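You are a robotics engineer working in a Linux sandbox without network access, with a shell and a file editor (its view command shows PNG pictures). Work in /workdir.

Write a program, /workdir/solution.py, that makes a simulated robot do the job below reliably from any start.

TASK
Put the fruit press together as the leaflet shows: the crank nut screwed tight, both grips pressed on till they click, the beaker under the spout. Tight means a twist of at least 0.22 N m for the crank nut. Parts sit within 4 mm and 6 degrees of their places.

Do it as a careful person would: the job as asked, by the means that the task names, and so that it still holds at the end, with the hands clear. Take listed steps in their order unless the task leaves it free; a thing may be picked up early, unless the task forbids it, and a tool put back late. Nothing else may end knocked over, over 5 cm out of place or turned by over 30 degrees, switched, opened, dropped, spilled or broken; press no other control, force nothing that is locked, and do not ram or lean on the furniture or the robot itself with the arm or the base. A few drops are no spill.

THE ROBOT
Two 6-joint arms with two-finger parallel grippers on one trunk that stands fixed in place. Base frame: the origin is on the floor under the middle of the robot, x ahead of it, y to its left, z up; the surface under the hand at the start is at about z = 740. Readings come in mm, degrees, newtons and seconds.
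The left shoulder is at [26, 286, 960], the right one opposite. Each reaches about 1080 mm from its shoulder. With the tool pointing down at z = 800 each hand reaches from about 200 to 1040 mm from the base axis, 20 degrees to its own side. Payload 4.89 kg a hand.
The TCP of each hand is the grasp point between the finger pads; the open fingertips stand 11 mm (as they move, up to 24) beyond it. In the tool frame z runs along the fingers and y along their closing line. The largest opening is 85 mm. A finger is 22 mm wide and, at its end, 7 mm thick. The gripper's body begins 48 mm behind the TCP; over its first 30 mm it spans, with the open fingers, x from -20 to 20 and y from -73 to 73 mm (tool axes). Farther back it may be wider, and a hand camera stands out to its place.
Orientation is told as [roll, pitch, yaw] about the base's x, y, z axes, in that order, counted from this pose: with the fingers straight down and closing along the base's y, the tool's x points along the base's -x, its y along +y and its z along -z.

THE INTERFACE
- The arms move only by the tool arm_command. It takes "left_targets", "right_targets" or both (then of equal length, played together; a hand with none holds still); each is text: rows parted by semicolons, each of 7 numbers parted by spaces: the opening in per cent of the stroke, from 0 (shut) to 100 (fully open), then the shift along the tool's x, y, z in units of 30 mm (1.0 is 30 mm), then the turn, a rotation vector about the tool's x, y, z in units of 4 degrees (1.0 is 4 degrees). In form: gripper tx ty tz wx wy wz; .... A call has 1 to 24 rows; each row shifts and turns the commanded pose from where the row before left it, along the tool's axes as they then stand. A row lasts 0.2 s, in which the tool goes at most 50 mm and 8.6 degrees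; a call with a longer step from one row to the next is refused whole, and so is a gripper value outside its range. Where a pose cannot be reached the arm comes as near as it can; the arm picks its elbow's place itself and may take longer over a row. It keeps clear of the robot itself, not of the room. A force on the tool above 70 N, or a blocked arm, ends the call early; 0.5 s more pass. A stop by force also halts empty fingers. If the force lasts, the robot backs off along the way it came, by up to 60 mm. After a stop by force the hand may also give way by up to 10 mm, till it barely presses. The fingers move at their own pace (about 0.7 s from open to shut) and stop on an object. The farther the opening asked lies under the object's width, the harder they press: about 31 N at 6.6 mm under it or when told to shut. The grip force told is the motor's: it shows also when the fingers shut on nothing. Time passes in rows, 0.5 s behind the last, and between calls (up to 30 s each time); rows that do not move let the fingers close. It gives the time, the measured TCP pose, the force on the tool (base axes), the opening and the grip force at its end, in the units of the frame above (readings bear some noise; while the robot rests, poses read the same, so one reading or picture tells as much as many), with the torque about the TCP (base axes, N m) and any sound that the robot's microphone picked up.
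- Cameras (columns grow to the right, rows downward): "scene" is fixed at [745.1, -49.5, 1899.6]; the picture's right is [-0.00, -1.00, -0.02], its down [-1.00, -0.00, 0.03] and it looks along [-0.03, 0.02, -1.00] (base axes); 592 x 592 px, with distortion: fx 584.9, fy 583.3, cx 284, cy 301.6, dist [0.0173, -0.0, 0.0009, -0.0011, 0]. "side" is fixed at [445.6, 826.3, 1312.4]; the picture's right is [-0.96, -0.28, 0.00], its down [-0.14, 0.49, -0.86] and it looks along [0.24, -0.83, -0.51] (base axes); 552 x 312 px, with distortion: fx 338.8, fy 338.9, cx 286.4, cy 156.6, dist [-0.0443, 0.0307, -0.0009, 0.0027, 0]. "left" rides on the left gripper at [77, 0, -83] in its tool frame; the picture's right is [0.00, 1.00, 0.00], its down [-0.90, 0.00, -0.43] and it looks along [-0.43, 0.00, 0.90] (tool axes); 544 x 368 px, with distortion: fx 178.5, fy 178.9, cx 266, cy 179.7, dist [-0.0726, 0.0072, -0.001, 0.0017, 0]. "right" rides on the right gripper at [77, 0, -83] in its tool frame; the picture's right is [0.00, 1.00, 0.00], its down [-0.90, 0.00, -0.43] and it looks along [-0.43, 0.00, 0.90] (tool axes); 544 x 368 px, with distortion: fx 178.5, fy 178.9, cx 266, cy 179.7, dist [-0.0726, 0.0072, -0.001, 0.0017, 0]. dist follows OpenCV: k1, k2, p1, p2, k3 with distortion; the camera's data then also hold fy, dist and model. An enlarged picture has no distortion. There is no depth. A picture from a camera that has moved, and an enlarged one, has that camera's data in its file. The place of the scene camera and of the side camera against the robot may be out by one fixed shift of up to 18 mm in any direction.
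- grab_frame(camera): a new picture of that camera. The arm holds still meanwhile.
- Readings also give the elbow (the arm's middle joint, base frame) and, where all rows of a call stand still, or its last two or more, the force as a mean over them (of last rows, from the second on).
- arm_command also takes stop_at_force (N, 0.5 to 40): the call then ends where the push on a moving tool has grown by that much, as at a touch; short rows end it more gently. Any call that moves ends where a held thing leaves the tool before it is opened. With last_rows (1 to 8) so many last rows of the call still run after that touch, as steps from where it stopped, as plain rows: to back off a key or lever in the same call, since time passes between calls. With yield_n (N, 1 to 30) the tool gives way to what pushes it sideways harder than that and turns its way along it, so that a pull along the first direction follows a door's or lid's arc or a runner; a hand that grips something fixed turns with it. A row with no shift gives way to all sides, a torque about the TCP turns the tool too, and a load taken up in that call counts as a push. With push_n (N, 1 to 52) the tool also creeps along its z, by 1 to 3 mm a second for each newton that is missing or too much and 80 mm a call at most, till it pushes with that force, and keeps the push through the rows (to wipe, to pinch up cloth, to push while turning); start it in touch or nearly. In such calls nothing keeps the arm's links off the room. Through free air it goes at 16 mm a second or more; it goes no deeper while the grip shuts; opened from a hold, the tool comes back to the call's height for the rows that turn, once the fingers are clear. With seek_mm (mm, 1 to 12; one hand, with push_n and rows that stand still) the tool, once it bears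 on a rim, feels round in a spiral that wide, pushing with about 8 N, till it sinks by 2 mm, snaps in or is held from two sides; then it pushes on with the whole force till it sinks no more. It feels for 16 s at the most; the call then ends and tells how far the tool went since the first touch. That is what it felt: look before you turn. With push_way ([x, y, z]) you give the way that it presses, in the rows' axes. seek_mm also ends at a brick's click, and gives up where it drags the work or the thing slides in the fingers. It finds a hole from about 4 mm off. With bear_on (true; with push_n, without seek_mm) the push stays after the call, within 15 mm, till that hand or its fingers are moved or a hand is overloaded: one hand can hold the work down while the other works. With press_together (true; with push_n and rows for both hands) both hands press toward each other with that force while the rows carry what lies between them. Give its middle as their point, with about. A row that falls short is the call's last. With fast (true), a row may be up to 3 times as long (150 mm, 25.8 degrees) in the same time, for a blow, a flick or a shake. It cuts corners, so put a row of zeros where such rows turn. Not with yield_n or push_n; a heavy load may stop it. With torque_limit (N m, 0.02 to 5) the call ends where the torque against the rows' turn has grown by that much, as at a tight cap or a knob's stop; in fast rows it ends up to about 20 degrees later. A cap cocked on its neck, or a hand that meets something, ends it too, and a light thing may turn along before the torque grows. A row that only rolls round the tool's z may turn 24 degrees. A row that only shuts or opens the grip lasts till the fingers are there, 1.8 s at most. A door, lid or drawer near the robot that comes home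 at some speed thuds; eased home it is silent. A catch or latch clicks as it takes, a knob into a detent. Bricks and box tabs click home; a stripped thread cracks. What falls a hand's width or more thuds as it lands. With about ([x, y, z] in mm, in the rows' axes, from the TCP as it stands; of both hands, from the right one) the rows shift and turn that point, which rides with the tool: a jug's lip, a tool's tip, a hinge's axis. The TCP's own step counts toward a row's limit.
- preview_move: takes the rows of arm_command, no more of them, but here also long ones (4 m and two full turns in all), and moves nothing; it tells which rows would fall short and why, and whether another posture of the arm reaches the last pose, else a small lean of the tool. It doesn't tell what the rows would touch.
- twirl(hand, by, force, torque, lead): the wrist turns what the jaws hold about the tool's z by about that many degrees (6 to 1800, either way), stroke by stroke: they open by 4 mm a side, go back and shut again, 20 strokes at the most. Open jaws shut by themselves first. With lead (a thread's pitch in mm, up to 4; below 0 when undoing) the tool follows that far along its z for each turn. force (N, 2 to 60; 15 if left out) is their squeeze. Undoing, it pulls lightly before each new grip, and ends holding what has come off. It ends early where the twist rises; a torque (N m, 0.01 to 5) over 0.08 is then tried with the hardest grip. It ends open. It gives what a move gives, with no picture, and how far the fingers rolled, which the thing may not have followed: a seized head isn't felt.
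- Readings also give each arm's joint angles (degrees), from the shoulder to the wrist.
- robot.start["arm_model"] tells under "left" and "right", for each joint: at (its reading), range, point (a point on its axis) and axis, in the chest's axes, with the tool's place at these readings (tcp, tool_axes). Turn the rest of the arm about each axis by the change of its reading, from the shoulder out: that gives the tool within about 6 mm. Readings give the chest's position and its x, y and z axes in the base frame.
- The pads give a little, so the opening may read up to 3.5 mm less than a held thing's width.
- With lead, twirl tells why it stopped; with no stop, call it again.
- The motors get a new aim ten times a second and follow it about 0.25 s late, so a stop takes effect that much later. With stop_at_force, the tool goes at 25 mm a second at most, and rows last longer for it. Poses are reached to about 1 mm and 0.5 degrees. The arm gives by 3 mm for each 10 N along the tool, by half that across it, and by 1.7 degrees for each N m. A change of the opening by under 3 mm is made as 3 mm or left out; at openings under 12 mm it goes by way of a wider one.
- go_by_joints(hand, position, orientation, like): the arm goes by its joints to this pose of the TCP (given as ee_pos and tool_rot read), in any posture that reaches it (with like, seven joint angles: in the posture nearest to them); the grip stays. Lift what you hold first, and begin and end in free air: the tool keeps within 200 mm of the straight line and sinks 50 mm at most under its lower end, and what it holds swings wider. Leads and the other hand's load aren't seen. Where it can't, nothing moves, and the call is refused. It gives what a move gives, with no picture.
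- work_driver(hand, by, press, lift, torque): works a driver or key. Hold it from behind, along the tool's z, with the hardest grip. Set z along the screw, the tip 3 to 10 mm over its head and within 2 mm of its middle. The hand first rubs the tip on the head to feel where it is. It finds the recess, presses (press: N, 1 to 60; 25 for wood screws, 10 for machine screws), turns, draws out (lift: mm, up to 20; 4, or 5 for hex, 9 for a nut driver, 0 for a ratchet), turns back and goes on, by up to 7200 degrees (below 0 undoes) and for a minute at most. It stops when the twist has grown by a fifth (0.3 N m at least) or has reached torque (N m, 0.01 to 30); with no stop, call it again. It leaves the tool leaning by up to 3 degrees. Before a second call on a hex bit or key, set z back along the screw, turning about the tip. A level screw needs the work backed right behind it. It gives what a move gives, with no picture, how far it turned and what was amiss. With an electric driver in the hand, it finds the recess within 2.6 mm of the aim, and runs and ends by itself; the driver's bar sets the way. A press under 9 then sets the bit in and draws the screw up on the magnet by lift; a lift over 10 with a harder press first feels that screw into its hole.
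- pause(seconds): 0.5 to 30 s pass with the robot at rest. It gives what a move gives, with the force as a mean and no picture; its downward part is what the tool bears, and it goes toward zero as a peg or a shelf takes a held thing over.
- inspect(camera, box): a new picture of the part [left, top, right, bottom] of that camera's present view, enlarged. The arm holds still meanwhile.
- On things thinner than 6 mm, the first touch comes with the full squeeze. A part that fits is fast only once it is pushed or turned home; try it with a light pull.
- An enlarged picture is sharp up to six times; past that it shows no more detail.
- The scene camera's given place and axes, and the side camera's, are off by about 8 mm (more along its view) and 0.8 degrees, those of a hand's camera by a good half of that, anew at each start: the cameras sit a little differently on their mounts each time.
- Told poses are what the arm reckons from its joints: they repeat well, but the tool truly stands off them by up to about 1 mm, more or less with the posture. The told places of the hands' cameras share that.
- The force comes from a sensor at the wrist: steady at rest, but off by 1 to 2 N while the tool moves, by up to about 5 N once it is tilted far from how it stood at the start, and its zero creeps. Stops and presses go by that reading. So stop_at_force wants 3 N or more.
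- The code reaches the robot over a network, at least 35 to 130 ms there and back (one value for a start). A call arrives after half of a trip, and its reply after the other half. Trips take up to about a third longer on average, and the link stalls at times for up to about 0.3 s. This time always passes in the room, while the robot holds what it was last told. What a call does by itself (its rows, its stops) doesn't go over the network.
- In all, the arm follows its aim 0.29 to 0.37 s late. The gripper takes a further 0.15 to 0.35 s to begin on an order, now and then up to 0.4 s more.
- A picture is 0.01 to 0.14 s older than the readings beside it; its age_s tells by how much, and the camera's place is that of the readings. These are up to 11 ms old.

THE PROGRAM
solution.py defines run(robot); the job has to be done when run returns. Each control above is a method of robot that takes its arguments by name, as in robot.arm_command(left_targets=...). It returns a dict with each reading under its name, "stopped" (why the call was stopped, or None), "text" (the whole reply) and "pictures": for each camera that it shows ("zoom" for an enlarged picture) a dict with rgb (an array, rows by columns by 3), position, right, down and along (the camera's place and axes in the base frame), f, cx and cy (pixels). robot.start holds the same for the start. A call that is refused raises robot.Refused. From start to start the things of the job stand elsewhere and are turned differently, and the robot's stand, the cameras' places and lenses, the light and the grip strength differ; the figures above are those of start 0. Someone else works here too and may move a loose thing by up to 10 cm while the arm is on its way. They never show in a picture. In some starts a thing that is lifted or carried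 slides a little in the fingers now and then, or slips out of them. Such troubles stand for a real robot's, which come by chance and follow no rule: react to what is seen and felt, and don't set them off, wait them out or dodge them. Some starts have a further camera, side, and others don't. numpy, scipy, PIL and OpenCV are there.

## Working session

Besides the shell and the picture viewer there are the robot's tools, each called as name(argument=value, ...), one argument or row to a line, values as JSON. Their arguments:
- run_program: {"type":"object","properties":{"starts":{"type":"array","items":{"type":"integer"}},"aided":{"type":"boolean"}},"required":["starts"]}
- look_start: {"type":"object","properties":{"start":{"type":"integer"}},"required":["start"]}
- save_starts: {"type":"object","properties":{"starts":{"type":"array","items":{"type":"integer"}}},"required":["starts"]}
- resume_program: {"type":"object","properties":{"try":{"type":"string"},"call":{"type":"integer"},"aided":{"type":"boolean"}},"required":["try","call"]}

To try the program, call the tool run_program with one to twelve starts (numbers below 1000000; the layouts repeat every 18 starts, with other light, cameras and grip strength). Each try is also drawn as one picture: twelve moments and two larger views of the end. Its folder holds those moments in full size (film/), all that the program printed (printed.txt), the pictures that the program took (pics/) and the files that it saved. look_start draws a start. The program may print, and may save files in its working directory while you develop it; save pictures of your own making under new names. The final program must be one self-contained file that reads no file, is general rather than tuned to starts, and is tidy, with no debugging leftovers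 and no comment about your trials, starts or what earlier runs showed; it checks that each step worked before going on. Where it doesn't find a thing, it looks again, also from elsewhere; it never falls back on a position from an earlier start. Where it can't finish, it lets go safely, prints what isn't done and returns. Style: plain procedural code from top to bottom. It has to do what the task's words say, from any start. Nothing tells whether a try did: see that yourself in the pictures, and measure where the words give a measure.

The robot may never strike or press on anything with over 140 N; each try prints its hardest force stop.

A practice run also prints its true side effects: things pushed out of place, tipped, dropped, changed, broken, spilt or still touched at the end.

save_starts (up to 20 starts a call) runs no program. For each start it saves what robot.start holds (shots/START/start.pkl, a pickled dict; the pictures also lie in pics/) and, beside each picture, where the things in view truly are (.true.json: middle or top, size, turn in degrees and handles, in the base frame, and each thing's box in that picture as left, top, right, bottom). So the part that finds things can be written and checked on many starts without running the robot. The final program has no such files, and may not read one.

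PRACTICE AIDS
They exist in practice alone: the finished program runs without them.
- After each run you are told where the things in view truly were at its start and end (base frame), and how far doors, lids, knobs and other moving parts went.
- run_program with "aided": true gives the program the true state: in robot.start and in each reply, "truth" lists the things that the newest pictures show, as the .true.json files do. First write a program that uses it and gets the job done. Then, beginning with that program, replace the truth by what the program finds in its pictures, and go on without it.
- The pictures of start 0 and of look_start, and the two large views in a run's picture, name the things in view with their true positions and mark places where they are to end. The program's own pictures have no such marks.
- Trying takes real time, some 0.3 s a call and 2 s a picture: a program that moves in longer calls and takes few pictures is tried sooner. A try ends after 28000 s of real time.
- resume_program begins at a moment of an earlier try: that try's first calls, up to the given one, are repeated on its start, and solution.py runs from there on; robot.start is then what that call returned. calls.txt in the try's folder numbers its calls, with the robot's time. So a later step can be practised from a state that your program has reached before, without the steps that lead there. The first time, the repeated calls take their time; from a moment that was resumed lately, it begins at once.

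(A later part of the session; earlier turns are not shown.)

```bash
cd /workdir && cat src/65_search.py | grep -v '#D$'
```

```text
# ---------------------------------------------------------------- searching pictures for shapes

UPRIGHT = (0.02, 0.02, 0.02, 1e5, 1e5, 0.02)
PLAIN_SUPPORT, FAINT_SUPPORT = 0.44, 0.3
ROD = shape_of(edge_rows(-16 * Z, 16 * Z, X, -X, 4), [])


def rate(shape, poses, views, count):
    """For many poses at once, how well count pieces of the shape's outline match the edges of the views."""
    poses, total, weight = poses.astype(np.float32), np.zeros(len(poses)), np.full(len(poses), 0.7 * count)
    middles = poses[:, :3, 3].copy()
    for view in views if len(poses) else []:
        size, back = np.array(view.rgb.shape[1::-1]), view.back.astype(np.float32)
        seen = np.abs(project(view, middles) - size / 2) - size / 2 < 0.5 * shape.reach / pixel_size(view, middles[0])
        which = np.flatnonzero(seen[:, 0] & seen[:, 1])
        if len(which) == 0:
            continue
        C = back[:3] @ poses[which]
        eye = -np.einsum("nji,nj->ni", C[:, :, :3], C[:, :, 3])
        rows = shape.outline[:4 * count].astype(np.float32)

        def facing(eyes):
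            return np.logical_or(*(eyes @ rows[:, k:k + 3].T > (rows[:, k:k + 3] * rows[:, :3]).sum(1) for k in (6, 9)))

        rows = rows[facing(eye[::len(eye) // 12 + 1]).any(0)][:count]
        side = (C[:, :, 1] * eye[:, :1] - C[:, :, 0] * eye[:, 1:2]) / (np.hypot(eye[:, :1], eye[:, 1:2]) + 1)
        C = np.concatenate([C, side[:, :, None]], 2).transpose(1, 0, 2)
        p, d = C @ np.c_[rows[:, :3], 1 + 0 * rows[:, 0], rows[:, 12]].T, C @ np.c_[rows[:, 3:6], 0 * rows[:, 0], rows[:, 13]].T
        x, y = p[0] / p[2], p[1] / p[2]
        bins = (cv2.phase(y * d[2] - d[1], d[0] - x * d[2]) * (BINS / np.pi) + 0.5).astype(np.int32) % BINS
        column, row = ((float(view.f) / 2 * v + float(c + 0.5) / 2).astype(np.int32) for v, c in zip((x, y), view.centre))
        counted = facing(eye) & (column > 0) & (column < size[0] // 2) & (row > 0) & (row < size[1] // 2)
        pull = study(view).pull
        pull = pull.take((bins * pull.shape[1] + row) * pull.shape[2] + column, mode="clip")
        counted &= pull > -128
        total[which] += (pull * counted).sum(1)
        weight[which] += counted.sum(1)
    return total / weight / 100


def best_of(shape, poses, views, count, keep):
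    scores = np.concatenate([rate(shape, poses[i:i + 4000], views, count) for i in range(0, len(poses), 4000)])
    return poses[np.argsort(-scores)[:keep]]


def distinct(shape, poses, keep, spacing):
    """Numbers of the first poses that differ from all before them."""
    marks = np.concatenate([poses[:, :3, 3], np.einsum("nij,j,nkj->nik", poses[:, :3, :3], shape.half, poses[:, :3, :3]).reshape(-1, 9)], 1)
    chosen, left = [], np.arange(len(poses))
    while len(left) and len(chosen) < keep:
        chosen.append(left[0])
        left = left[np.linalg.norm(marks[left] - marks[left[0]], axis=1) > spacing]
    return chosen


def jiggle(shape, poses, views, sizes, tries=40):
    """Improve each pose by trying small random changes; the best ones come first."""
    random = np.random.default_rng(1)
    for size in sizes:
        steps = random.normal(size=(tries, 6)) * size * np.r_[1, 1, 1, 57.3 / np.hypot(np.roll(shape.half, 1), np.roll(shape.half, 2))]
        steps = np.array([shift(shape.middle) @ twist(v) @ shift(-shape.middle) for v in steps * (np.arange(tries) > 0)[:, None]])
        options = poses[:, None] @ steps
        scores = rate(shape, options.reshape(-1, 4, 4), views, 60).reshape(len(poses), tries)
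        poses = options[np.arange(len(poses)), scores.argmax(1)][np.argsort(-scores.max(1))]
    return poses


def spread_over(places, orientations):
    poses = np.tile(np.array(orientations, np.float32), (len(places), 1, 1, 1))
    poses[:, :, :3, 3] += places[:, None]
    return poses.reshape(-1, 4, 4)


def level_grid(low, high, pitch, z):
    return np.stack(np.meshgrid(np.arange(low[0], high[0], pitch), np.arange(low[1], high[1], pitch), [z], indexing="ij"), -1).reshape(-1, 3)


def find_press(views, rough, yaw):
    """The pose of the press, which stands near a rough place and is turned about so far."""
    places = level_grid(rough - 130, rough + 130, 3, TABLE_TOP + 12)
    poses = best_of(PRESS, best_of(PRESS, spread_over(places, [turn(Z, yaw)]), views, 60, 400), views, 400, 3)
    poses = spread_over(poses[:, :3, 3], [turn(Z, yaw + more) for more in range(-18, 18, 2)])
    return refine(PRESS, best_of(PRESS, poses, views, 400, 1)[0].astype(float), views, stiffness=UPRIGHT)


def find_bench(views, rough):
    """The press, and the board that it stands on. Returns how well the press shows."""
    T = find_press(views, rough, 180)
    T = best_of(BOARD, np.array([T @ turn(Z, yaw) @ BOARD_UNDER_PRESS for yaw in range(0, 360, 36)]), views, 400, 1)[0] @ inv(BOARD_UNDER_PRESS)
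    state.press = refine(PRESS, T, views, stiffness=UPRIGHT)
    state.board = refine(BOARD, state.press @ BOARD_UNDER_PRESS, views, moved(PRESS.solids, state.press), stiffness=UPRIGHT)
    return support(PRESS, state.press, views)


def ground(points):
    """Height of the board, or of the table beside it, under the points."""
    local = apply(inv(state.board), points)
    return state.board[2, 3] - 12.0 * np.any(np.abs(local[..., :2]) > BOARD.solids[0].half[:2], axis=-1)


def resting_poses(kind, places):
    """Ways in which a part may rest at the places: on level ground, or tipped over the board's edge."""
    shape = SHAPES[kind]
    level = [HOME]
    if kind == "crank":
        level = [turn(Z, yaw) for yaw in range(0, 180, 10)]
    if kind == "grip" or (kind in ("block", "beaker") and kind in state.missed):
        level += [turn(Z, yaw) @ turn(Y, 87 if kind == "grip" else 90) @ shift(0, 0, -19) for yaw in range(0, 360, 18)]
    rim = places[np.ptp(ground(places[:, None] + 0.9 * shape.half[0] * np.array([X, Y, -X, -Y])), axis=1) > 0]
    tipped = [turn(axis, angle * 12 / shape.half[0]) for axis in (X, Y, -X, -Y) for angle in (30, 45, 60)] if kind not in ("grip", "crank") else []
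    for T in level:
        yield spread_over(places - apply(T, shape.skin)[:, 2].min() * Z, [T])
    for T in tipped if len(rim) else []:
        points = rim[:, None] + apply(T, shape.skin[::len(shape.skin) // 60])
        yield spread_over(rim + (ground(points) - points[..., 2]).max(1)[:, None] * Z, [T])


def straight_edges(view):
    """End points of the long straight edges of a view that nothing has claimed."""
    found, least = [], 20 * view.scale
    for k in range(BINS):
        off_angle = (view.angles - k * np.pi / BINS + np.pi / 2) % np.pi - np.pi / 2
        members = np.flatnonzero((np.abs(off_angle) < np.pi / BINS) & ~view.claimed)
        links = cKDTree(view.edges[members]).query_pairs(4.5, output_type="ndarray")
        sideways = ((view.edges[members[links[:, 0]]] - view.edges[members[links[:, 1]]]) * view.normals[members[links[:, 0]]]).sum(1)
        links = links[np.abs(sideways) < 0.8]
        label = sparse.csgraph.connected_components(sparse.coo_matrix((np.ones(len(links)), links.T), shape=(len(members),) * 2), directed=False)[1]
        for group in np.flatnonzero(np.bincount(label) > 0.5 * least):
            own = members[label == group]
            middle = view.edges[own].mean(0)
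            _, spread, (along, _) = np.linalg.svd(view.edges[own] - middle, full_matrices=False)
            ends = (view.edges[own] - middle) @ along
            if np.ptp(ends) > least and spread[1] < 0.9 * np.sqrt(len(own)) and abs(np.median(off_angle[own])) < 0.56 * np.pi / BINS:
                found.append(middle + np.outer([ends.min(), ends.max()], along))
    return np.reshape(found, (-1, 2, 2))


def edges_in_space(views, solids):
    """End points of straight edges that two views agree on and that stand clear of the solids."""
    sights, found = [unit(rays(view, straight_edges(view))) for view in views], [np.zeros((0, 2, 3))]
    planes = [unit(np.cross(d[:, 0], d[:, 1])) for d in sights]
    middles = [at_height(view, np.array(view.rgb.shape[1::-1]) / 2, TABLE_TOP + 30) for view in views]
    for i, j in itertools.combinations(range(len(views)), 2):
        if np.linalg.norm(middles[i] - middles[j]) > 230:
            continue
        ends = []
        for a, b in ((i, j), (j, i)):
            depth = (planes[b] @ (views[b].eye - views[a].eye))[None, :, None] / (np.einsum("aek,bk->abe", sights[a], planes[b]) + 1e-9)
            ends.append(views[a].eye + depth[..., None] * sights[a][:, None])
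        ends = np.concatenate([ends[0], ends[1].transpose(1, 0, 2, 3)], 2)[np.abs(planes[i] @ planes[j].T) < 0.98]
        ends = ends[np.all(np.abs(ends[..., 2] - TABLE_TOP - 68) < 70, 1)]
        along = unit(ends[:, 1] - ends[:, 0])
        t = np.einsum("nek,nk->ne", ends - ends[:, :1], along)
        overlap = np.minimum(t[:, 1], t[:, 2:].max(1)) - np.maximum(0, t[:, 2:].min(1))
        good = (np.ptp(t, axis=1) < 122) & (overlap > np.maximum(18, 0.3 * np.ptp(t, axis=1)))
        found.append((ends[:, :1] + along[:, None] * np.stack([t.min(1), t.max(1)], 1)[:, :, None])[good])
    found = np.vstack(found)
    return found[distance(solids, found.mean(1)) > 3]


def grounded(poses):
    """Poses of staves, the steep ones slid along their length till they stand on the ground; and how high each one floats."""
    corners = np.einsum("...ij,kj->...ki", poses[..., :3, :], np.array(list(itertools.product((-15, 15), (-5, 5), (-55, 55), (1,))), float))
    height = (corners[..., 2] - ground(corners)).min(-1)
    steep = (np.abs(poses[..., 2, 2]) > 0.6) & (np.linalg.norm(poses[..., :2, 3] - state.press[:2, 3], axis=-1) > 80)
    poses[steep, :3, 3] -= poses[steep, :3, 2] * (height[steep] / poses[steep, 2, 2])[:, None]
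    return poses, np.where(steep, 0, height)


def stave_guesses(views, solids, inside):
    """For each clear straight edge in space, the best way for it to be a long edge of a stave."""
    ends = edges_in_space(views, solids)
    ends = ends[inside(ends.mean(1), 40)]
    if len(ends) == 0:
        return np.zeros((0, 4, 4))
    poses, lengths = frame(ends.mean(1), ends[:, 1] - ends[:, 0]), np.linalg.norm(ends[:, 1] - ends[:, 0], axis=1)
    order = np.argsort(-rate(ROD, poses, views, 8) * np.sqrt(lengths))[:2000]
    order = order[distinct(ROD, poses[order], 160, 9)]
    rolls = np.array([turn(Z, roll) @ shift(15.3, 4.8 * side, 0) for roll in range(0, 360, 15) for side in (-1, 1)])
    slides = np.array([[shift(0, 0, k * (110 - length) / 4) for k in range(-2, 3)] for length in lengths[order]])
    options = (poses[order, None, None] @ slides[:, :, None] @ rolls).reshape(len(order), -1, 4, 4)
    for count, variants in ((40, [shift(0, 0, z) for z in range(-24, 25, 3)]), (90, [HOME])):
        options, height = grounded(options)
        over_press = np.linalg.norm(options[..., :2, 3] - state.press[:2, 3], axis=-1) < 95
        scores, possible = np.full(height.shape, -1.0), (height > -6) & ((height < 36) | over_press)
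        scores[possible] = rate(SHAPES["stave"], options[possible], views, count)
        options = options[np.arange(len(order)), scores.argmax(1), None] @ np.array(variants)
    return options[np.argsort(-scores.max(1)), 0]


def guesses(kind, views, solids, places, inside):
    shape = SHAPES[kind]
    if kind == "stave":
        poses, keep = stave_guesses(views, solids, inside), 36
    else:
        poses, keep = np.vstack([best_of(shape, poses, views, 12, 400) for poses in resting_poses(kind, places)]), 3 + 2 * COUNTS[kind]
        poses = best_of(shape, poses, views, 60, 1000)
    if len(poses):
        poses = jiggle(shape, poses[distinct(shape, poses, 3 * keep, 7)], views, (2.0, 1.2))
        poses = poses[distinct(shape, poses, keep, 6)]
    return [T.astype(float) for T in poses]


def middle_of(part):
    return apply(part.pose, SHAPES[part.kind].middle)


def solids_of(parts):
    return [s for part in parts for s in moved(SHAPES[part.kind].solids, part.pose)]


def could_lie(part, solids):
    """Whether a part neither sticks in the solids nor floats above them. One that shows very well is given more leeway."""
    points = apply(part.pose, SHAPES[part.kind].skin)
    if part.kind != "stave":
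        solids = solids + [box(state.board @ shift(x, y, 8), [11, 21.5, 8]) for x, y in RACK]
    gap = np.minimum(distance(near(solids, part.pose[:3, 3], 120), points), points[:, 2] - state.board[2, 3] + 12).min()
    return gap > -3.2 - 15 * max(part.score - 0.55, 0) and (gap < 3 or (points[:, 2] - ground(points)).min() < 34)


def credit(part, views, solids):
    """How well a part shows; a weak likeness counts for less where such a part was sought in vain before."""
    score = support(SHAPES[part.kind], part.pose, views, solids)
    vain = sum(kind == part.kind and np.linalg.norm(spot - middle_of(part)) < 12 for kind, spot in state.sought_in_vain)
    return score - 0.07 * min(vain, 2) * (score < 0.52)


def on_bench(points):
    """Which points are over the board or the table round it. Once a part has gone missing, the room beside the leaflet counts too."""
    x, y, _ = np.moveaxis(apply(inv(state.board), points), -1, 0)
    if not state.missed:
        return (np.abs(x) < 218) & (np.abs(y) < 560)
    return (x > -218) & (x < np.where(np.abs(y - LEAFLET_FOOT[1]) < LEAFLET_HALF, LEAFLET_FOOT[0] + 8, 335)) & (np.abs(y) < 620)


def find_parts(views, wanted, known, earlier, centre, radius, least_support):
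    """The wanted numbers of parts of each kind, as far as they show within a radius of a centre."""
    def inside(points, spare=0.0):
        return (np.linalg.norm((points - centre)[..., :2], axis=-1) < radius + spare) & on_bench(points)

    for view in map(study, views):
        view.claimed = masked(view, *view.cells) | ~inside(at_height(view, view.edges, TABLE_TOP + 12), 1e3)
    solids, found = moved(PRESS.solids, state.press) + moved(BOARD.solids, state.board) + solids_of(known), []
    for shape, T in [(PRESS, state.press), (BOARD, state.board)] + [(SHAPES[part.kind], part.pose) for part in known]:
        support(shape, T, views, solids, claim=True)
    places = level_grid(centre - radius, centre + radius, 4, 0)
    places = places[inside(places)]
    places[:, 2] = ground(places)
    rounds = [([], 0.5), ([kind for kind in wanted if kind != "stave"], PLAIN_SUPPORT), (["stave"], 0.5), (["stave"], least_support)]
    options = [Record(kind=part.kind, pose=part.pose, fresh=True) for part in earlier]
    for kinds, least in rounds:
        kinds = [kind for kind in kinds if sum(part.kind == kind for part in found) < wanted.get(kind, 0)]
        for view in views if kinds else []:
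            map_edges(view)
        options += [Record(kind=kind, pose=T, fresh=True) for kind in kinds for T in guesses(kind, views, solids, places, inside)]
        while True:
            options = [part for part in options if sum(other.kind == part.kind for other in found) < wanted.get(part.kind, 0)]
            for part in options:
                if part.fresh:
                    part.pose = refine(SHAPES[part.kind], part.pose, views, solids)
                    part.score, part.fresh = credit(part, views, solids), False
            options = [part for part in options if part.score > 0.12 and could_lie(part, solids) and inside(part.pose[:3, 3])]
            best = max(options, key=lambda part: part.score, default=None)
            if best is None or best.score < least:
                break
            support(SHAPES[best.kind], best.pose, views, solids, claim=True)
            found, solids = found + [best], solids + solids_of([best])
            options = [part for part in options if part is not best and could_lie(part, solids)]
            for part in options:
                if np.linalg.norm(part.pose[:3, 3] - best.pose[:3, 3]) < 130:
                    part.score = credit(part, views, solids)
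    return found
```

```bash
cd /workdir && cat src/70_grasps.py | grep -v '#D$'
```

```text
# ---------------------------------------------------------------- choosing grasps
# A grasp is a tool pose in the part's own frame, with the width between the fingers and a cost.
# A direct one may set the part in its place; after any other the part is handed over or put down and grasped anew.

RELEASE, STANDOFF, REGRASP_COST, DEAREST_GRASP = 10.0, 100.0, 5.0, 22.0


def grasp(tip, approach, closing, size, cost=0.0, direct=True):
    pose = frame(np.asarray(tip, float), approach, np.cross(closing, approach)) @ shift(0, 0, -finger_tip(size))
    return Record(pose=pose, size=size, cost=cost, direct=direct)


def round_grasp(size, low, tilt=0.0, cost=0.0, direct=True):
    """Across an upright round body, the tool tilted with its camera side down, the fingers reaching down to low."""
    return grasp([-0.17 * tilt, 0, low + 11 * np.sin(np.radians(tilt))], apply(turn(Y, tilt), -Z), -Y, size, cost, direct)


def slant_grasp(tilt, rise):
    """Across the belly of a lying grip, the tool tilted from the grip's axis, the fingers this far over the least height."""
    approach = apply(turn(Y, tilt), -Z)
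    return grasp([rise - 9.3 + 11 * abs(approach[2]), 0, 23 + 8.5 * approach[2]], approach, -Y, 23, (tilt - 45) / 12 + rise / 2, tilt <= 90)


def grip_grasps():
    """Across the belly of a lying or a standing grip, and from end to end of a lying one."""
    lying = [slant_grasp(tilt, rise) for tilt in range(45, 136, 15) for rise in (0, 2, 4)] + [grasp([-2, 0, 19.2], -X, Z, 38.5, 7, False)]
    return with_rolls(lying) + [round_grasp(23, 15, 0, 1), round_grasp(23, 17, 30, 3)]


def end_grasp(lean, depth):
    """Across the thickness of a stave, at its end."""
    return grasp([0, 0, 55 - depth], apply(turn(Y, lean), -Z), Y, 10, (24 - depth) / 8 + abs(lean) / 10)


def canted(g, angle):
    """A grasp turned about a stave's length, so that it takes a tipped stave by two opposite edges."""
    return Record(**{**vars(g), "pose": turn(Z, angle) @ g.pose})


def stave_grasps():
    """Across the thickness and across the width, all round the stave. Only those near its end can set it in a socket."""
    found = [end_grasp(lean, depth) for lean in (0, -15, 15, -35, 35) for depth in (24, 16)]
    found += [grasp([0, 0, 33], apply(turn(X, lean), -Z), X, 31, 3 + abs(lean) / 10) for lean in (0, -20, 20, -40, 40)]
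    for z, lean in itertools.product((0, 12, 24, 36, 46, 53), (0, -20, 20, -40, 40)):
        cost = abs(lean) / 30 + (max(z - 15, 0) / 18) ** 2
        corner = 11 * np.sin(np.radians(abs(lean)))
        found += [grasp([0, corner - past, z], apply(turn(X, lean), -Y), X, 31, cost + more, False)
                  for past, more in ((8, 0), (3.5, 0.5), (1.5, 2), (0, 4), (-1.3, 7))]
        found += [grasp([corner - past, 0, z], apply(turn(Y, lean), -X), Y, 10, cost + more, False) for past, more in ((8, 0), (-3, 1))]
        found += [canted(grasp([0, corner - past, z], apply(turn(X, lean), -Y), X, 32, cost + more, False), cant)
                  for past, more in ((9, 3), (6, 5)) for cant in (-25, 25)]
    return found


def with_rolls(grasps):
    return grasps + [Record(**{**vars(g), "pose": g.pose @ turn(Z, 180)}) for g in grasps]


ALL_ROUND = np.array([turn(Z, yaw) for yaw in range(0, 360, 15)])
STAVE_TURNS = np.array([HOME, turn(X, 180), turn(Y, 180), turn(Z, 180)])
GRASPS = {
    "disc": [round_grasp(32, 8.5, 35)],
    "plate": [round_grasp(42, 11, 35)],
    "block": [round_grasp(48, 18), round_grasp(48, 14, 35, 1), round_grasp(48, 25, 0, 2), round_grasp(48, 10, 50, 3)],
    "stave": with_rolls(stave_grasps()),
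    "hoop": with_rolls([grasp([0, 70.2, 9], -Z, Y, 14)]),
    "washer": [round_grasp(40, 2), round_grasp(40, 4, 0, 2), round_grasp(40, 2, 20, 2), round_grasp(40, 1.5, 38, 5, False)],
    "crank": [round_grasp(32, 16), round_grasp(32, 15, 20, 4, False), round_grasp(32, 15, 38, 5, False)],
    "grip": grip_grasps(),
    "beaker": [round_grasp(45, 18, 20), round_grasp(45, 16, 35, 1), round_grasp(45, 24, 10, 2), round_grasp(45, 13, 50, 3)],
}
TAKINGS = [[end_grasp(side * lean, 24).pose for side in (-1, 1) if lean or side > 0] for lean in (0, 15, 35)]


def symmetries(kind):
    return STAVE_TURNS if kind == "stave" else ALL_ROUND


def gripper_balls(opening, backs=(0,)):
    """The gripper as balls, at several distances back along its way in."""
    balls = np.vstack([finger_balls(opening), hand_balls(opening)])
    return np.vstack([balls - [0, 0, back, 0] for back in backs])


def clearances(tools, balls, solids):
    """For each tool pose, the gap between the balls and the solids, and their gap to the board and the table."""
    points, top = apply(tools, balls[:, :3]), state.board[2, 3]
    close = near(solids, tools[:, :3, 3].mean(0), 260)
    low = points[..., 2] - balls[:, 3] < max([top] + [s.pose[2, 3] + np.abs(s.pose[2, :3]) @ s.half for s in close]) + 12
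    gaps, radii = np.full((2, *low.shape), 12.0), np.broadcast_to(balls[:, 3], low.shape)[low]
    gaps[0][low] = distance(close, points[low]) - radii
    gaps[1][low] = np.minimum(distance(moved(BOARD.solids[:1], state.board), points[low]), points[low][:, 2] - top + 12) - radii
    return np.minimum(gaps.min(2), 12)


def raised_obstacles(*skip):
    """The obstacles without the board's slab, which counts as ground."""
    return [s for s in obstacles(*skip) if s.half[:2].min() < 170 or s.half[2] > 10]


def arm_is_clear(hand, T, solids):
    """Whether an arm reaches a tool pose with its links clear of the solids, of the robot itself and of the other arm when that is parked."""
    q = joints_for(hand, T)
    if q is None:
        return False
    body = body_balls(hand, q, 50)
    return min(gap_to(solids, body[8:26]), own_gap(body), gap_between(body, link_balls(OTHER[hand], PARKED)[:8])) > 10


def deliveries(hand, in_hand, size, step):
    """Ways to set a held part in its place, best first: the poses that the part goes through, and a cost."""
    solids, found = obstacles(), []
    places = step.place @ symmetries(step.kind)
    places = places[(places @ inv(in_hand))[:, 2, 2] < 0.2]
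    for way in step.ways if len(places) else []:
        way = state.press @ np.array(way)
        gaps = np.minimum(*clearances(way[-1] @ places @ inv(in_hand), gripper_balls(size + RELEASE, (0, 30)), solids))
        for place, gap in zip(places[gaps > step.least_gap], gaps[gaps > step.least_gap]):
            poses = way @ place
            if all(arm_is_clear(hand, T, solids) for T in poses @ inv(in_hand)):
                q = joints_for(hand, poses[-1] @ inv(in_hand))
                strain = effort(hand, q) / 90 + abs(q[5]) / 60 + abs(q[4] - 90) / 20 + abs(q[3] - 95) / 40 + 30 / q[2]
                found.append(Record(place=place, poses=poses, cost=strain - min(gap, 8)))
        if found:
            break
    return sorted(found, key=lambda way: way.cost)


def takings(taker, step):
    """The straightest grasps at a stave's end with which a hand can set it in its socket."""
    for group in TAKINGS:
        found = [S @ G for G in group if deliveries(taker, inv(G), 10, step) for S in STAVE_TURNS]
        if found:
            return found
    return []


def meeting(giver, in_hand, size, grasps):
    """Where the other hand can take over a held stave by its end: the giver's tool pose and the taker's grasp, or None."""
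    taker, solids, options = OTHER[giver], obstacles(), []
    for G in grasps:
        gap = gap_between(gripper_balls(size + 12, (0, 30)), placed_balls(in_hand @ G, gripper_balls(30, (0, 40))))
        pointing = (in_hand @ G)[:3, 2]
        if gap < 5:
            continue
        level = frame(0 * Z, Y if giver == "right" else -Y, -Z) @ inv(frame(0 * Z, Z - pointing, Z + pointing + 0.01 * X))
        for pitch, yaw, roll in itertools.product((0, -30, 30, -60), (0, -25, 25), (0, -20, 20)):
            R = turn(Z, yaw) @ turn(X, roll) @ turn(Y, pitch) @ level
            for rank, spot in enumerate(((-90, -200, 180), (-90, 200, 220), (-110, 0, 300))):
                T = shift(state.press[:3, 3] + spot - apply(R, in_hand[:3, 3])) @ R
                qs = joints_for(giver, T), joints_for(taker, T @ in_hand @ G)
                if qs[0] is not None and qs[1] is not None:
                    strain = sum(np.abs(q[3:] - [95, 90, 0]) ** 2 @ [0.5, 1, 0.15] for q in qs) / 1500
                    options.append((strain + 2 * rank - min(gap, 25) / 4, T, G, qs))
    for _, T, G, qs in sorted(options, key=lambda option: option[0])[:25]:
        bodies = [body_balls(hand, q, 35) for hand, q in zip((giver, taker), qs)]
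        starts = (giver, T @ shift(0, 0, -60)), (taker, T @ in_hand @ G @ shift(0, 0, -55))
        if gap_between(bodies[0][:26], bodies[1]) > 25 and gap_between(bodies[0], bodies[1][:26]) > 25:
            least = min(min(gap_to(solids, body[8:]), own_gap(body)) for body in bodies)
            if least > 20 and all(arm_is_clear(hand, start, solids) for hand, start in starts):
                return T, G
    return None


def burden(part):
    """How much of the other loose parts lies over a part."""
    points = apply(part.pose, SHAPES[part.kind].skin[::3])
    others = near(solids_of(other for other in state.loose if other is not part), part.pose[:3, 3], 90)
    return np.mean(np.any([distance(others, points + rise * Z) < -1.5 for rise in (6, 14, 25, 40)], axis=0))


def clear_grasps(part, solids):
    """The grasps of a part that the hand has room for: hand, grasp, tool pose, opening and cost."""
    own, found = solids_of([part]), []
    pose = part.pose if part.kind in ("stave", "crank") else frame(part.pose[:3, 3], part.pose[:3, 2], Z)
    grasps = [(g, pose @ S @ g.pose) for g in GRASPS[part.kind] for S in symmetries(part.kind)]
    for size in {g.size for g, _ in grasps}:
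        group = [(g, T) for g, T in grasps if g.size == size and T[2, 2] < -0.55]
        shut = clearances(np.array([T for _, T in group]), finger_balls(size), solids) if group else []
        group = [option for option, gap, height in zip(group, *shut) if gap > 0.3 and height > 0.5]
        for spare in (14, 9, 5):
            if not group:
                break
            tools = np.array([T for _, T in group])
            gaps, heights = clearances(tools, gripper_balls(size + spare, (0, 25, 55, 90)), solids)
            gaps = np.minimum(gaps, clearances(tools, hand_balls(size + spare), own)[0])
            for (g, T), gap, height in zip(group, gaps, heights):
                if gap > 0.3 and height > 0.3:
                    cost = g.cost + 6 / (0.3 + min(gap, 6)) + 6 / (spare / 2 - 1) + slope(-T[:3, 2]) / 25
                    found += [Record(hand=hand, part=part, grasp=g, tool=T, opening=size + spare, cost=cost + far_side(hand, T)) for hand in HANDS]
            group = [option for option, gap, height in zip(group, gaps, heights) if gap < 5 or height <= 0.3]
    return found


def best_pickup(part, step):
    """The best of the clear grasps that an arm reaches and can finish the step from, at once or after the part is grasped anew."""
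    def least_cost(way):
        return way.cost + REGRASP_COST * (not way.grasp.direct)

    solids, direct, passable, best = raised_obstacles(part), {}, {}, None
    standing = moved(PRESS.solids, state.press) + solids_of(state.fitted)
    grasps = {hand: takings(OTHER[hand], step) if part.kind == "stave" else [] for hand in HANDS}
    ways = clear_grasps(part, solids)
    for way, T in itertools.product(ways, step.tried):
        if np.linalg.norm((way.tool - T)[:3, 3]) < 15 and np.abs(np.diag(way.tool[:3, :3].T @ T[:3, :3])).min() > 0.98:
            way.cost += 7
    for way in sorted(ways, key=least_cost):
        hand, g, key = way.hand, way.grasp, (way.hand, id(way.grasp))
        if least_cost(way) > (best.cost - 0.4 if best else DEAREST_GRASP + 4 * step.impasses):
            break
        stops = way.tool, way.tool @ shift(0, 0, -STANDOFF), shift(0, 0, 125) @ way.tool
        if not all(arm_is_clear(hand, T, solids) for T in stops):
            continue
        path = [way.tool] + line(way.tool, stops[1], 20) + line(way.tool, stops[2], 20)
        if clearances(np.array(path), hand_balls(way.opening), standing)[0].min() < 4:
            continue
        if key not in direct:
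            direct[key] = g.direct and bool(deliveries(hand, inv(g.pose), g.size, step))
        way.direct = direct[key]
        way.cost += abs(joints_for(hand, way.tool)[5]) / 150 + REGRASP_COST * (not way.direct)
        if best is None or way.cost < best.cost:
            if not way.direct and key not in passable:
                passable[key] = not g.direct if part.kind != "stave" else meeting(hand, inv(g.pose), g.size, grasps[hand]) is not None
            best = way if way.direct or passable[key] else best
    return best


def far_side(hand, T):
    """The cost of reaching across to the other arm's side."""
    return max(0.0, (T[1, 3] - state.press[1, 3]) * (1 if hand == "right" else -1) + 60) / 40


def urgency(part):
    """Leaning staves go before standing ones, and these before the lying ones, from the top of a heap down."""
    lean = min(slope(part.pose[:3, 2]), slope(-part.pose[:3, 2]))
    if part.kind != "stave":
        return -part.setbacks
    height = part.pose[2, 3] - state.board[2, 3]
    return (3 if 4 < lean < 60 else 2 if lean <= 4 else height / 30) - 3 * (burden(part) > 0) - 1.5 * part.setbacks


def choose(step, parts):
    """The best way to pick up one of the parts, or None."""
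    best = None
    for rank, part in sorted(((urgency(part), part) for part in parts), key=lambda entry: -entry[0]):
        if best is not None and best.cost < 3 + REGRASP_COST * (part.kind == "stave") - 5 * rank:
            break
        way = best_pickup(part, step)
        if way is not None:
            way.cost -= 5 * rank
            best = way if best is None or way.cost < best.cost else best
    return best


def shove_plans(part, wanted):
    """Ways to shove a boxed-in stave, by a wanted length or more, to where it lies flat and the fingers fit round it, best first.

    Each has the places on the ground where the pushing face starts and ends (x along the push), and the stave's new pose."""
    on_board = part.pose[2, 3] > state.board[2, 3] + 2
    centre = np.r_[part.pose[:2, 3], state.board[2, 3] - 12 * (not on_board)]
    solids = raised_obstacles(part) + ([] if on_board else [box(state.board, [*BOARD.solids[0].half[:2], 60])])
    grid = level_grid(centre - 280, centre + 280, 2, centre[2])
    free = np.min([distance(near(solids, centre, 330), grid + rise * Z) for rise in (4, 13)], axis=0).reshape(int(np.sqrt(len(grid))), -1)

    def gap(poses, points):
        cells = (apply(poses, points)[..., :2] - grid[0, :2]) / 2
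        return ndimage.map_coordinates(free, np.moveaxis(cells, -1, 0), order=1, mode="nearest").min(-1)

    def overhang(poses):
        bounds = BOARD.solids[0].half[:2] + (-4 if on_board else np.array([20, 110]))
        return (np.abs(apply(inv(state.board) @ poses, np.array([-20 * X, 20 * X]))[..., :2]) - bounds).max((-1, -2))

    rim, finger = (prism(rectangle(*half), 0, 0, 4, sides=False)[:, :3] for half in ((55, 15.5), (11, 6.5)))
    fingers, corners = np.vstack([finger + 26.5 * Y, finger - 26.5 * Y]), apply(part.pose, SHAPES["stave"].skin)
    start, lengths, options = frame(centre, Z, part.pose[:3, 2]), np.arange(10, 201, 5), []
    least, outmost = min(gap(start[None], rim)[0], 0.5) - 1, max(overhang(start[None])[0] + 1, 0)
    for aside, angle, quarter in itertools.product((0, -3, 3, -6, 6), range(-12, 13, 2), range(0, 360, 90)):
        squared = start @ shift(0, aside, 0) @ turn(Z, angle)
        push = squared @ turn(Z, quarter)
        poses = spread_over(np.outer(lengths, push[:3, 0]), [squared]).astype(float)
        gaps = np.where(overhang(poses) < outmost, gap(poses, rim), -99)
        passage = np.minimum.accumulate(gaps)
        room_at_end = np.max([np.minimum(gap(poses, fingers + along * X), 6) - abs(along) / 15 for along in (-36, -24, 0, 24, 36)], axis=0)
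        cramped = np.maximum(120 - distance(TRUNK, apply(poses, np.array([-55 * X, 55 * X]))).max(1), 0) / 8
        costs = np.maximum(lengths / 40, (wanted - lengths) / 5) + abs(angle) / 3 + abs(aside) / 6 + cramped
        costs -= np.minimum(passage, 4) + np.minimum(gaps, 8) / 2 + room_at_end
        costs[(passage < least) | (gaps < 0) | (room_at_end < 2)] = np.inf
        best, behind = costs.argmin(), apply(inv(push), corners)[:, 0].min() - 3
        face = push @ shift(behind, 0, 0), push @ shift(lengths[best] - (15.5 if quarter % 180 else 55), 0, 0)
        options.append(Record(cost=costs[best], face=np.array(face), pose=poses[best] @ frame(5 * Z, X, Y)))
    return sorted((way for way in options if np.isfinite(way.cost)), key=lambda way: way.cost)
```

```bash
cd /workdir && cat src/75_track.py | grep -v '#D$'
```

```text
# ---------------------------------------------------------------- keeping track of things

def nearer_hand(point):
    return "left" if point[1] > state.press[1, 3] else "right"


def spot_press(camera):
    """Rough middle of the press, from one wide picture."""
    middle = np.array([620.0, 50.0, TABLE_TOP + 40])
    views = look(camera, middle, -Z, 560, 400) if camera in HANDS else [snap(camera, middle, 600)]
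    poses = spread_over(level_grid((300, -400), (1000, 500), 4, TABLE_TOP + 12), [turn(Z, 180)])
    return best_of(PRESS, best_of(PRESS, poses, views, 80, 1500), views, 500, 1)[0, :3, 3].astype(float)


def calibration_views(hand, centre):
    """Views of the press and the leaflet with the hand turned many ways."""
    side, views = 1 if hand == "left" else -1, []
    for lean, azimuth, reach, rolls in ((38, 0, 300, (0, 30, -30)), (35, -70, 420, (70, 40)), (30, 60, 330, (-60, -30)),
                                        (10, 0, 330, (-100, -70, -40)), (15, 0, 360, (100, 70, 40))):
        views += look(hand, centre + [70, 40, 60], downward(lean, side * azimuth), reach, 140, rolls=side * np.array(rolls))
    return views


def bench_views(hand, centre, start, far_tiles=()):
    """Views of the hand's half of the bench."""
    side = 1 if hand == "left" else -1
    tiles = (*far_tiles, (20, 130), (20, 410), (-180, 410), (-180, 130))
    return [view for x, y in tiles for view in look_around(hand, centre + [x, side * y, 30], 370, 150, start=start)]


def overhead_views(centre, rows=(-160, 20)):
    return [snap("scene", centre + [x, y, 10], 190) for x in rows for y in (-420, -140, 140, 420)]


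def furnish():
    """Set up the standing obstacles: the press, its board, the leaflet and what lies behind that."""
    leaflet = box(state.board @ shift(LEAFLET_FOOT) @ turn(Y, 30) @ shift(40, 0, 170), [40, LEAFLET_HALF, 175])
    behind = box(state.board @ shift(440, 0, 200), [100, 700, 260])
    state.furniture = moved(PRESS.solids, state.press) + moved(BOARD.solids, state.board) + [leaflet, behind]


def survey(camera):
    """Find how the cameras sit, and where the press and the parts are; one camera gives the first rough idea."""
    for hand in HANDS:
        park(hand)
    centre, views = spot_press(camera), []
    state.furniture = [box(shift(centre - 50 * X), [220, 640, 115]), tube(shift(centre), 100, 0, 220), box(shift(centre + 330 * X), [170, 640, 290])]
    for hand in HANDS:
        views += calibration_views(hand, centre) + bench_views(hand, centre, 0)
        park(hand)
    views += overhead_views(centre)
    doubt = calibrate(views)
    score = find_bench(views, centre)
    if score < 0.35 or doubt > 2.5:
        raise Setback("the press is not to be seen well")
    furnish()
    update(views, state.board[:3, 3], 700)


def fresh_side():
    """An azimuth that earlier looks have not come from."""
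    return state.random.uniform(0, 360)


def update(views, centre, radius, least_support=PLAIN_SUPPORT):
    """Renew the list of loose parts within a radius of a centre, and take in any missing ones that show there."""
    inside = [part for part in state.loose if np.linalg.norm((middle_of(part) - centre)[:2]) < radius]
    outside = [part for part in state.loose if part.score >= PLAIN_SUPPORT and not any(part is other for other in inside)]
    elsewhere = outside + state.fitted + [held for held in state.held.values() if held]
    wanted = {kind: count - sum(part.kind == kind for part in elsewhere) for kind, count in COUNTS.items()}
    wanted = {kind: count for kind, count in wanted.items() if count > 0}
    found = find_parts(views, wanted, outside + state.fitted, inside, centre, radius + 25, least_support)
    for part in found:
        same = [old for old in inside if old.kind == part.kind and np.linalg.norm(middle_of(old) - middle_of(part)) < 20]
        part.setbacks = max([old.setbacks for old in same], default=0)
    state.loose = outside + found


def look_for_lost():
    """Look round the spots where parts went missing."""
    for kind in list(state.lost_at):
        spot = np.r_[state.lost_at.pop(kind)[:2], state.press[2, 3] + 20]
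        state.missed.add(kind)
        update(look_around(nearer_hand(spot), spot, 370, 180, count=4, start=fresh_side()), spot, 160)


def search_bench():
    """Look all over the bench from new sides, also for parts that show only faintly."""
    centre, views = state.press[:3, 3], []
    for hand in HANDS:
        views += bench_views(hand, centre, fresh_side(), far_tiles=((190, 280), (190, 500)))
        park(hand)
    update(views + overhead_views(centre, (-160, 20, 200)), state.board[:3, 3], 700, FAINT_SUPPORT)


def follow_press(hand):
    """Find the press and its board again, in case they have been shifted."""
    park(OTHER[hand])
    views = look_around(hand, apply(state.press, [20, 0, 60]), 400, 200, count=4, start=fresh_side())
    seen = find_press(views, state.press[:3, 3], heading(state.press[:3, 0]))
    if support(PRESS, seen, views, solids_of(state.fitted)) > 0.35:
        for part in state.fitted:
            part.pose = seen @ inv(state.press) @ part.pose
        boards = [refine(BOARD, T @ state.board, views, stiffness=UPRIGHT) for T in (HOME, seen @ inv(state.press))]
        state.press, state.board = seen, max(boards, key=lambda T: support(BOARD, T, views))
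        state.anchor = dict.fromkeys(HANDS, HOME)
        furnish()


def anchored(camera, point, radius):
    """An enlarged picture whose place is set against the press, as that shows from the same spot. Returns a list of it, or none."""
    try:
        view, wide = snap(camera, point, radius), snap(camera, apply(state.press, [20, 0, 60]), 125)
    except Setback:
        return []
    solids, view.anchored = solids_of(state.fitted), False
    if len(visible(PRESS, state.press, study(wide), solids)) > 90:
        nearby = np.array([shift(place) @ state.press for place in level_grid((-5, -5), (6, 6), 1, 0)])
        poses = [refine(PRESS, T, [wide], solids, reaches=(2.5, 2, 1.5, 1, 1, 0.7), stiffness=(3, 3, 3, 1e7, 1e7, 40))
                 for T in (inv(state.anchor[camera]) @ state.press, best_of(PRESS, nearby, [wide], 400, 1)[0])]
        scores = [support(PRESS, T, [wide], solids, least=0) for T in poses]
        seen = poses[int(scores[1] > scores[0] + 0.03)]
        offset, angle = apart(state.press, seen)
        view.anchored = offset < 5 and angle < 2 and max(scores) > 0.3
        if view.anchored:
            state.anchor[camera] = state.press @ inv(seen)
    view.told = state.anchor[camera] @ view.told
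    return [seat(view)]


def take_post(watcher, point, across, swerve, other):
    """Bring the empty hand to where its camera sees a point from the side, as nearly along a direction as may be, clear of the other balls."""
    natural, state.opening[watcher] = -50 if watcher == "left" else 50, 85.0
    options = [(azimuth, tilt) for azimuth in natural + np.arange(-60, 61, 15) for tilt in (60, 42)]
    options.sort(key=lambda o: abs(o[0] - natural - swerve) / 100 + (60 - o[1]) / 50 - abs(apply(turn(Z, o[0] - swerve), X) @ across))
    for (azimuth, tilt), reach in itertools.product(options, (250, 320)):
        T = viewpoint(watcher, point, downward(tilt, azimuth), reach, rolls=range(-180, 180, 45), margin=25.0, other=other)
        if T is not None:
            return travel(watcher, T)


def holding(kind, pose, size, direct, rest):
    """A part in the fingers. It may slide and swing between the pads, but it stays in the plane that they clamp it in."""
    return Record(kind=kind, pose=pose, clamped=pose, size=size, direct=direct, rest=rest, setbacks=0)


def measure_held(hand, views):
    """Find from the views how the held part sits in the fingers. Returns how far that is from what was believed, and how well it shows."""
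    held = state.held[hand]
    shape, tool, solids = SHAPES[held.kind], state.aim[hand], solids_of(state.fitted)
    pad, axis = shift(0, 0, finger_tip(held.size) - 10), shape.middle + shape.half[2] * np.array([Z, -Z])
    loose, out_of_plane = np.diag((0.5,) * 5 + (0.02 if held.kind == "crank" else 1e8,)), np.r_[0 * Z, np.cross(Z, held.clamped[1, :3])]
    turns = np.array([pad @ turn(Y, angle) @ inv(pad) for angle in np.arange(-36, 36.1, 1.5)])
    slides = spread_over(level_grid((-15, -15), (16, 19), 1.5, 0)[:, [0, 2, 1]], turns)
    poses = best_of(shape, best_of(shape, tool @ slides @ held.clamped, views, 24, 600), views, 120, 600)
    poses = [tool @ held.pose] + list(poses[distinct(shape, poses, 4, 5)])
    if held.kind == "crank":
        poses += [poses[0] @ turn(Z, spin) for spin in (-15, -8, 8, 15)]
    poses = [refine(shape, T, views, solids, reaches=(3, 2, 1.5), stiffness=loose + 1e8 * np.outer(out_of_plane, out_of_plane)) for T in poses]
    poses = [refine(shape, T, views, solids, reaches=(1.2, 1, 1, 0.7), stiffness=loose) for T in poses]
    jumps = np.array([np.linalg.norm(apply(T, shape.skin) - apply(tool @ held.pose, shape.skin), axis=1).mean() for T in poses])
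    strains = np.array([np.abs(apply(inv(tool) @ T, axis) - apply(held.clamped, axis))[:, 1].max() for T in poses])
    scores = np.array([support(shape, T, views, solids, least=60) for T in poses]) - 0.04 * np.maximum(strains - 2, 0)
    best = np.argmax(scores - 0.012 * np.minimum(jumps, 10))
    if scores[best] < 0.3:
        return np.inf, 0.0
    held.pose = inv(tool) @ poses[best]
    return jumps[best], scores[best]


def sight_part(kind, place, views):
    """How a part shows on or over its place on the press: its pose, and whether it is there at all and whether it is home."""
    shape, solids = SHAPES[kind], moved(PRESS.solids, state.press) + solids_of(state.fitted)
    spins = [turn(Z, yaw) for yaw in range(0, 180 if kind == "crank" else 1, 3)]
    leans = [turn(Z, yaw) @ turn(X, lean) @ turn(Z, -yaw) for yaw in range(0, 360, 30) for lean in (3, 6)] if kind == "hoop" else []
    poses = best_of(shape, np.array([shift(0, 0, rise) @ place @ T for rise in np.arange(-4, 21, 1.0) for T in spins + leans]), views, 200, 1)
    poses = [refine(shape, T, views, solids, stiffness=(2,) * 6) for T in (place, poses[0])]
    scores = [support(shape, T, views, solids, least=100) for T in poses]
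    seen = poses[int(scores[1] > scores[0] + 0.04)]
    error = apply(inv(place) @ seen, shape.middle) - shape.middle
    aside, lean = np.hypot(error[0], error[1]), min(slope(seen[:3, 2]), slope(-seen[:3, 2]))
    rise = seen[2, 3] - place[2, 3]
    there = max(scores) > 0.38 and aside < 6 and lean < 12
    return Record(kind=kind, pose=seen, there=there, home=there and np.hypot(aside, rise) < 3.2 and lean < 4.5)
```

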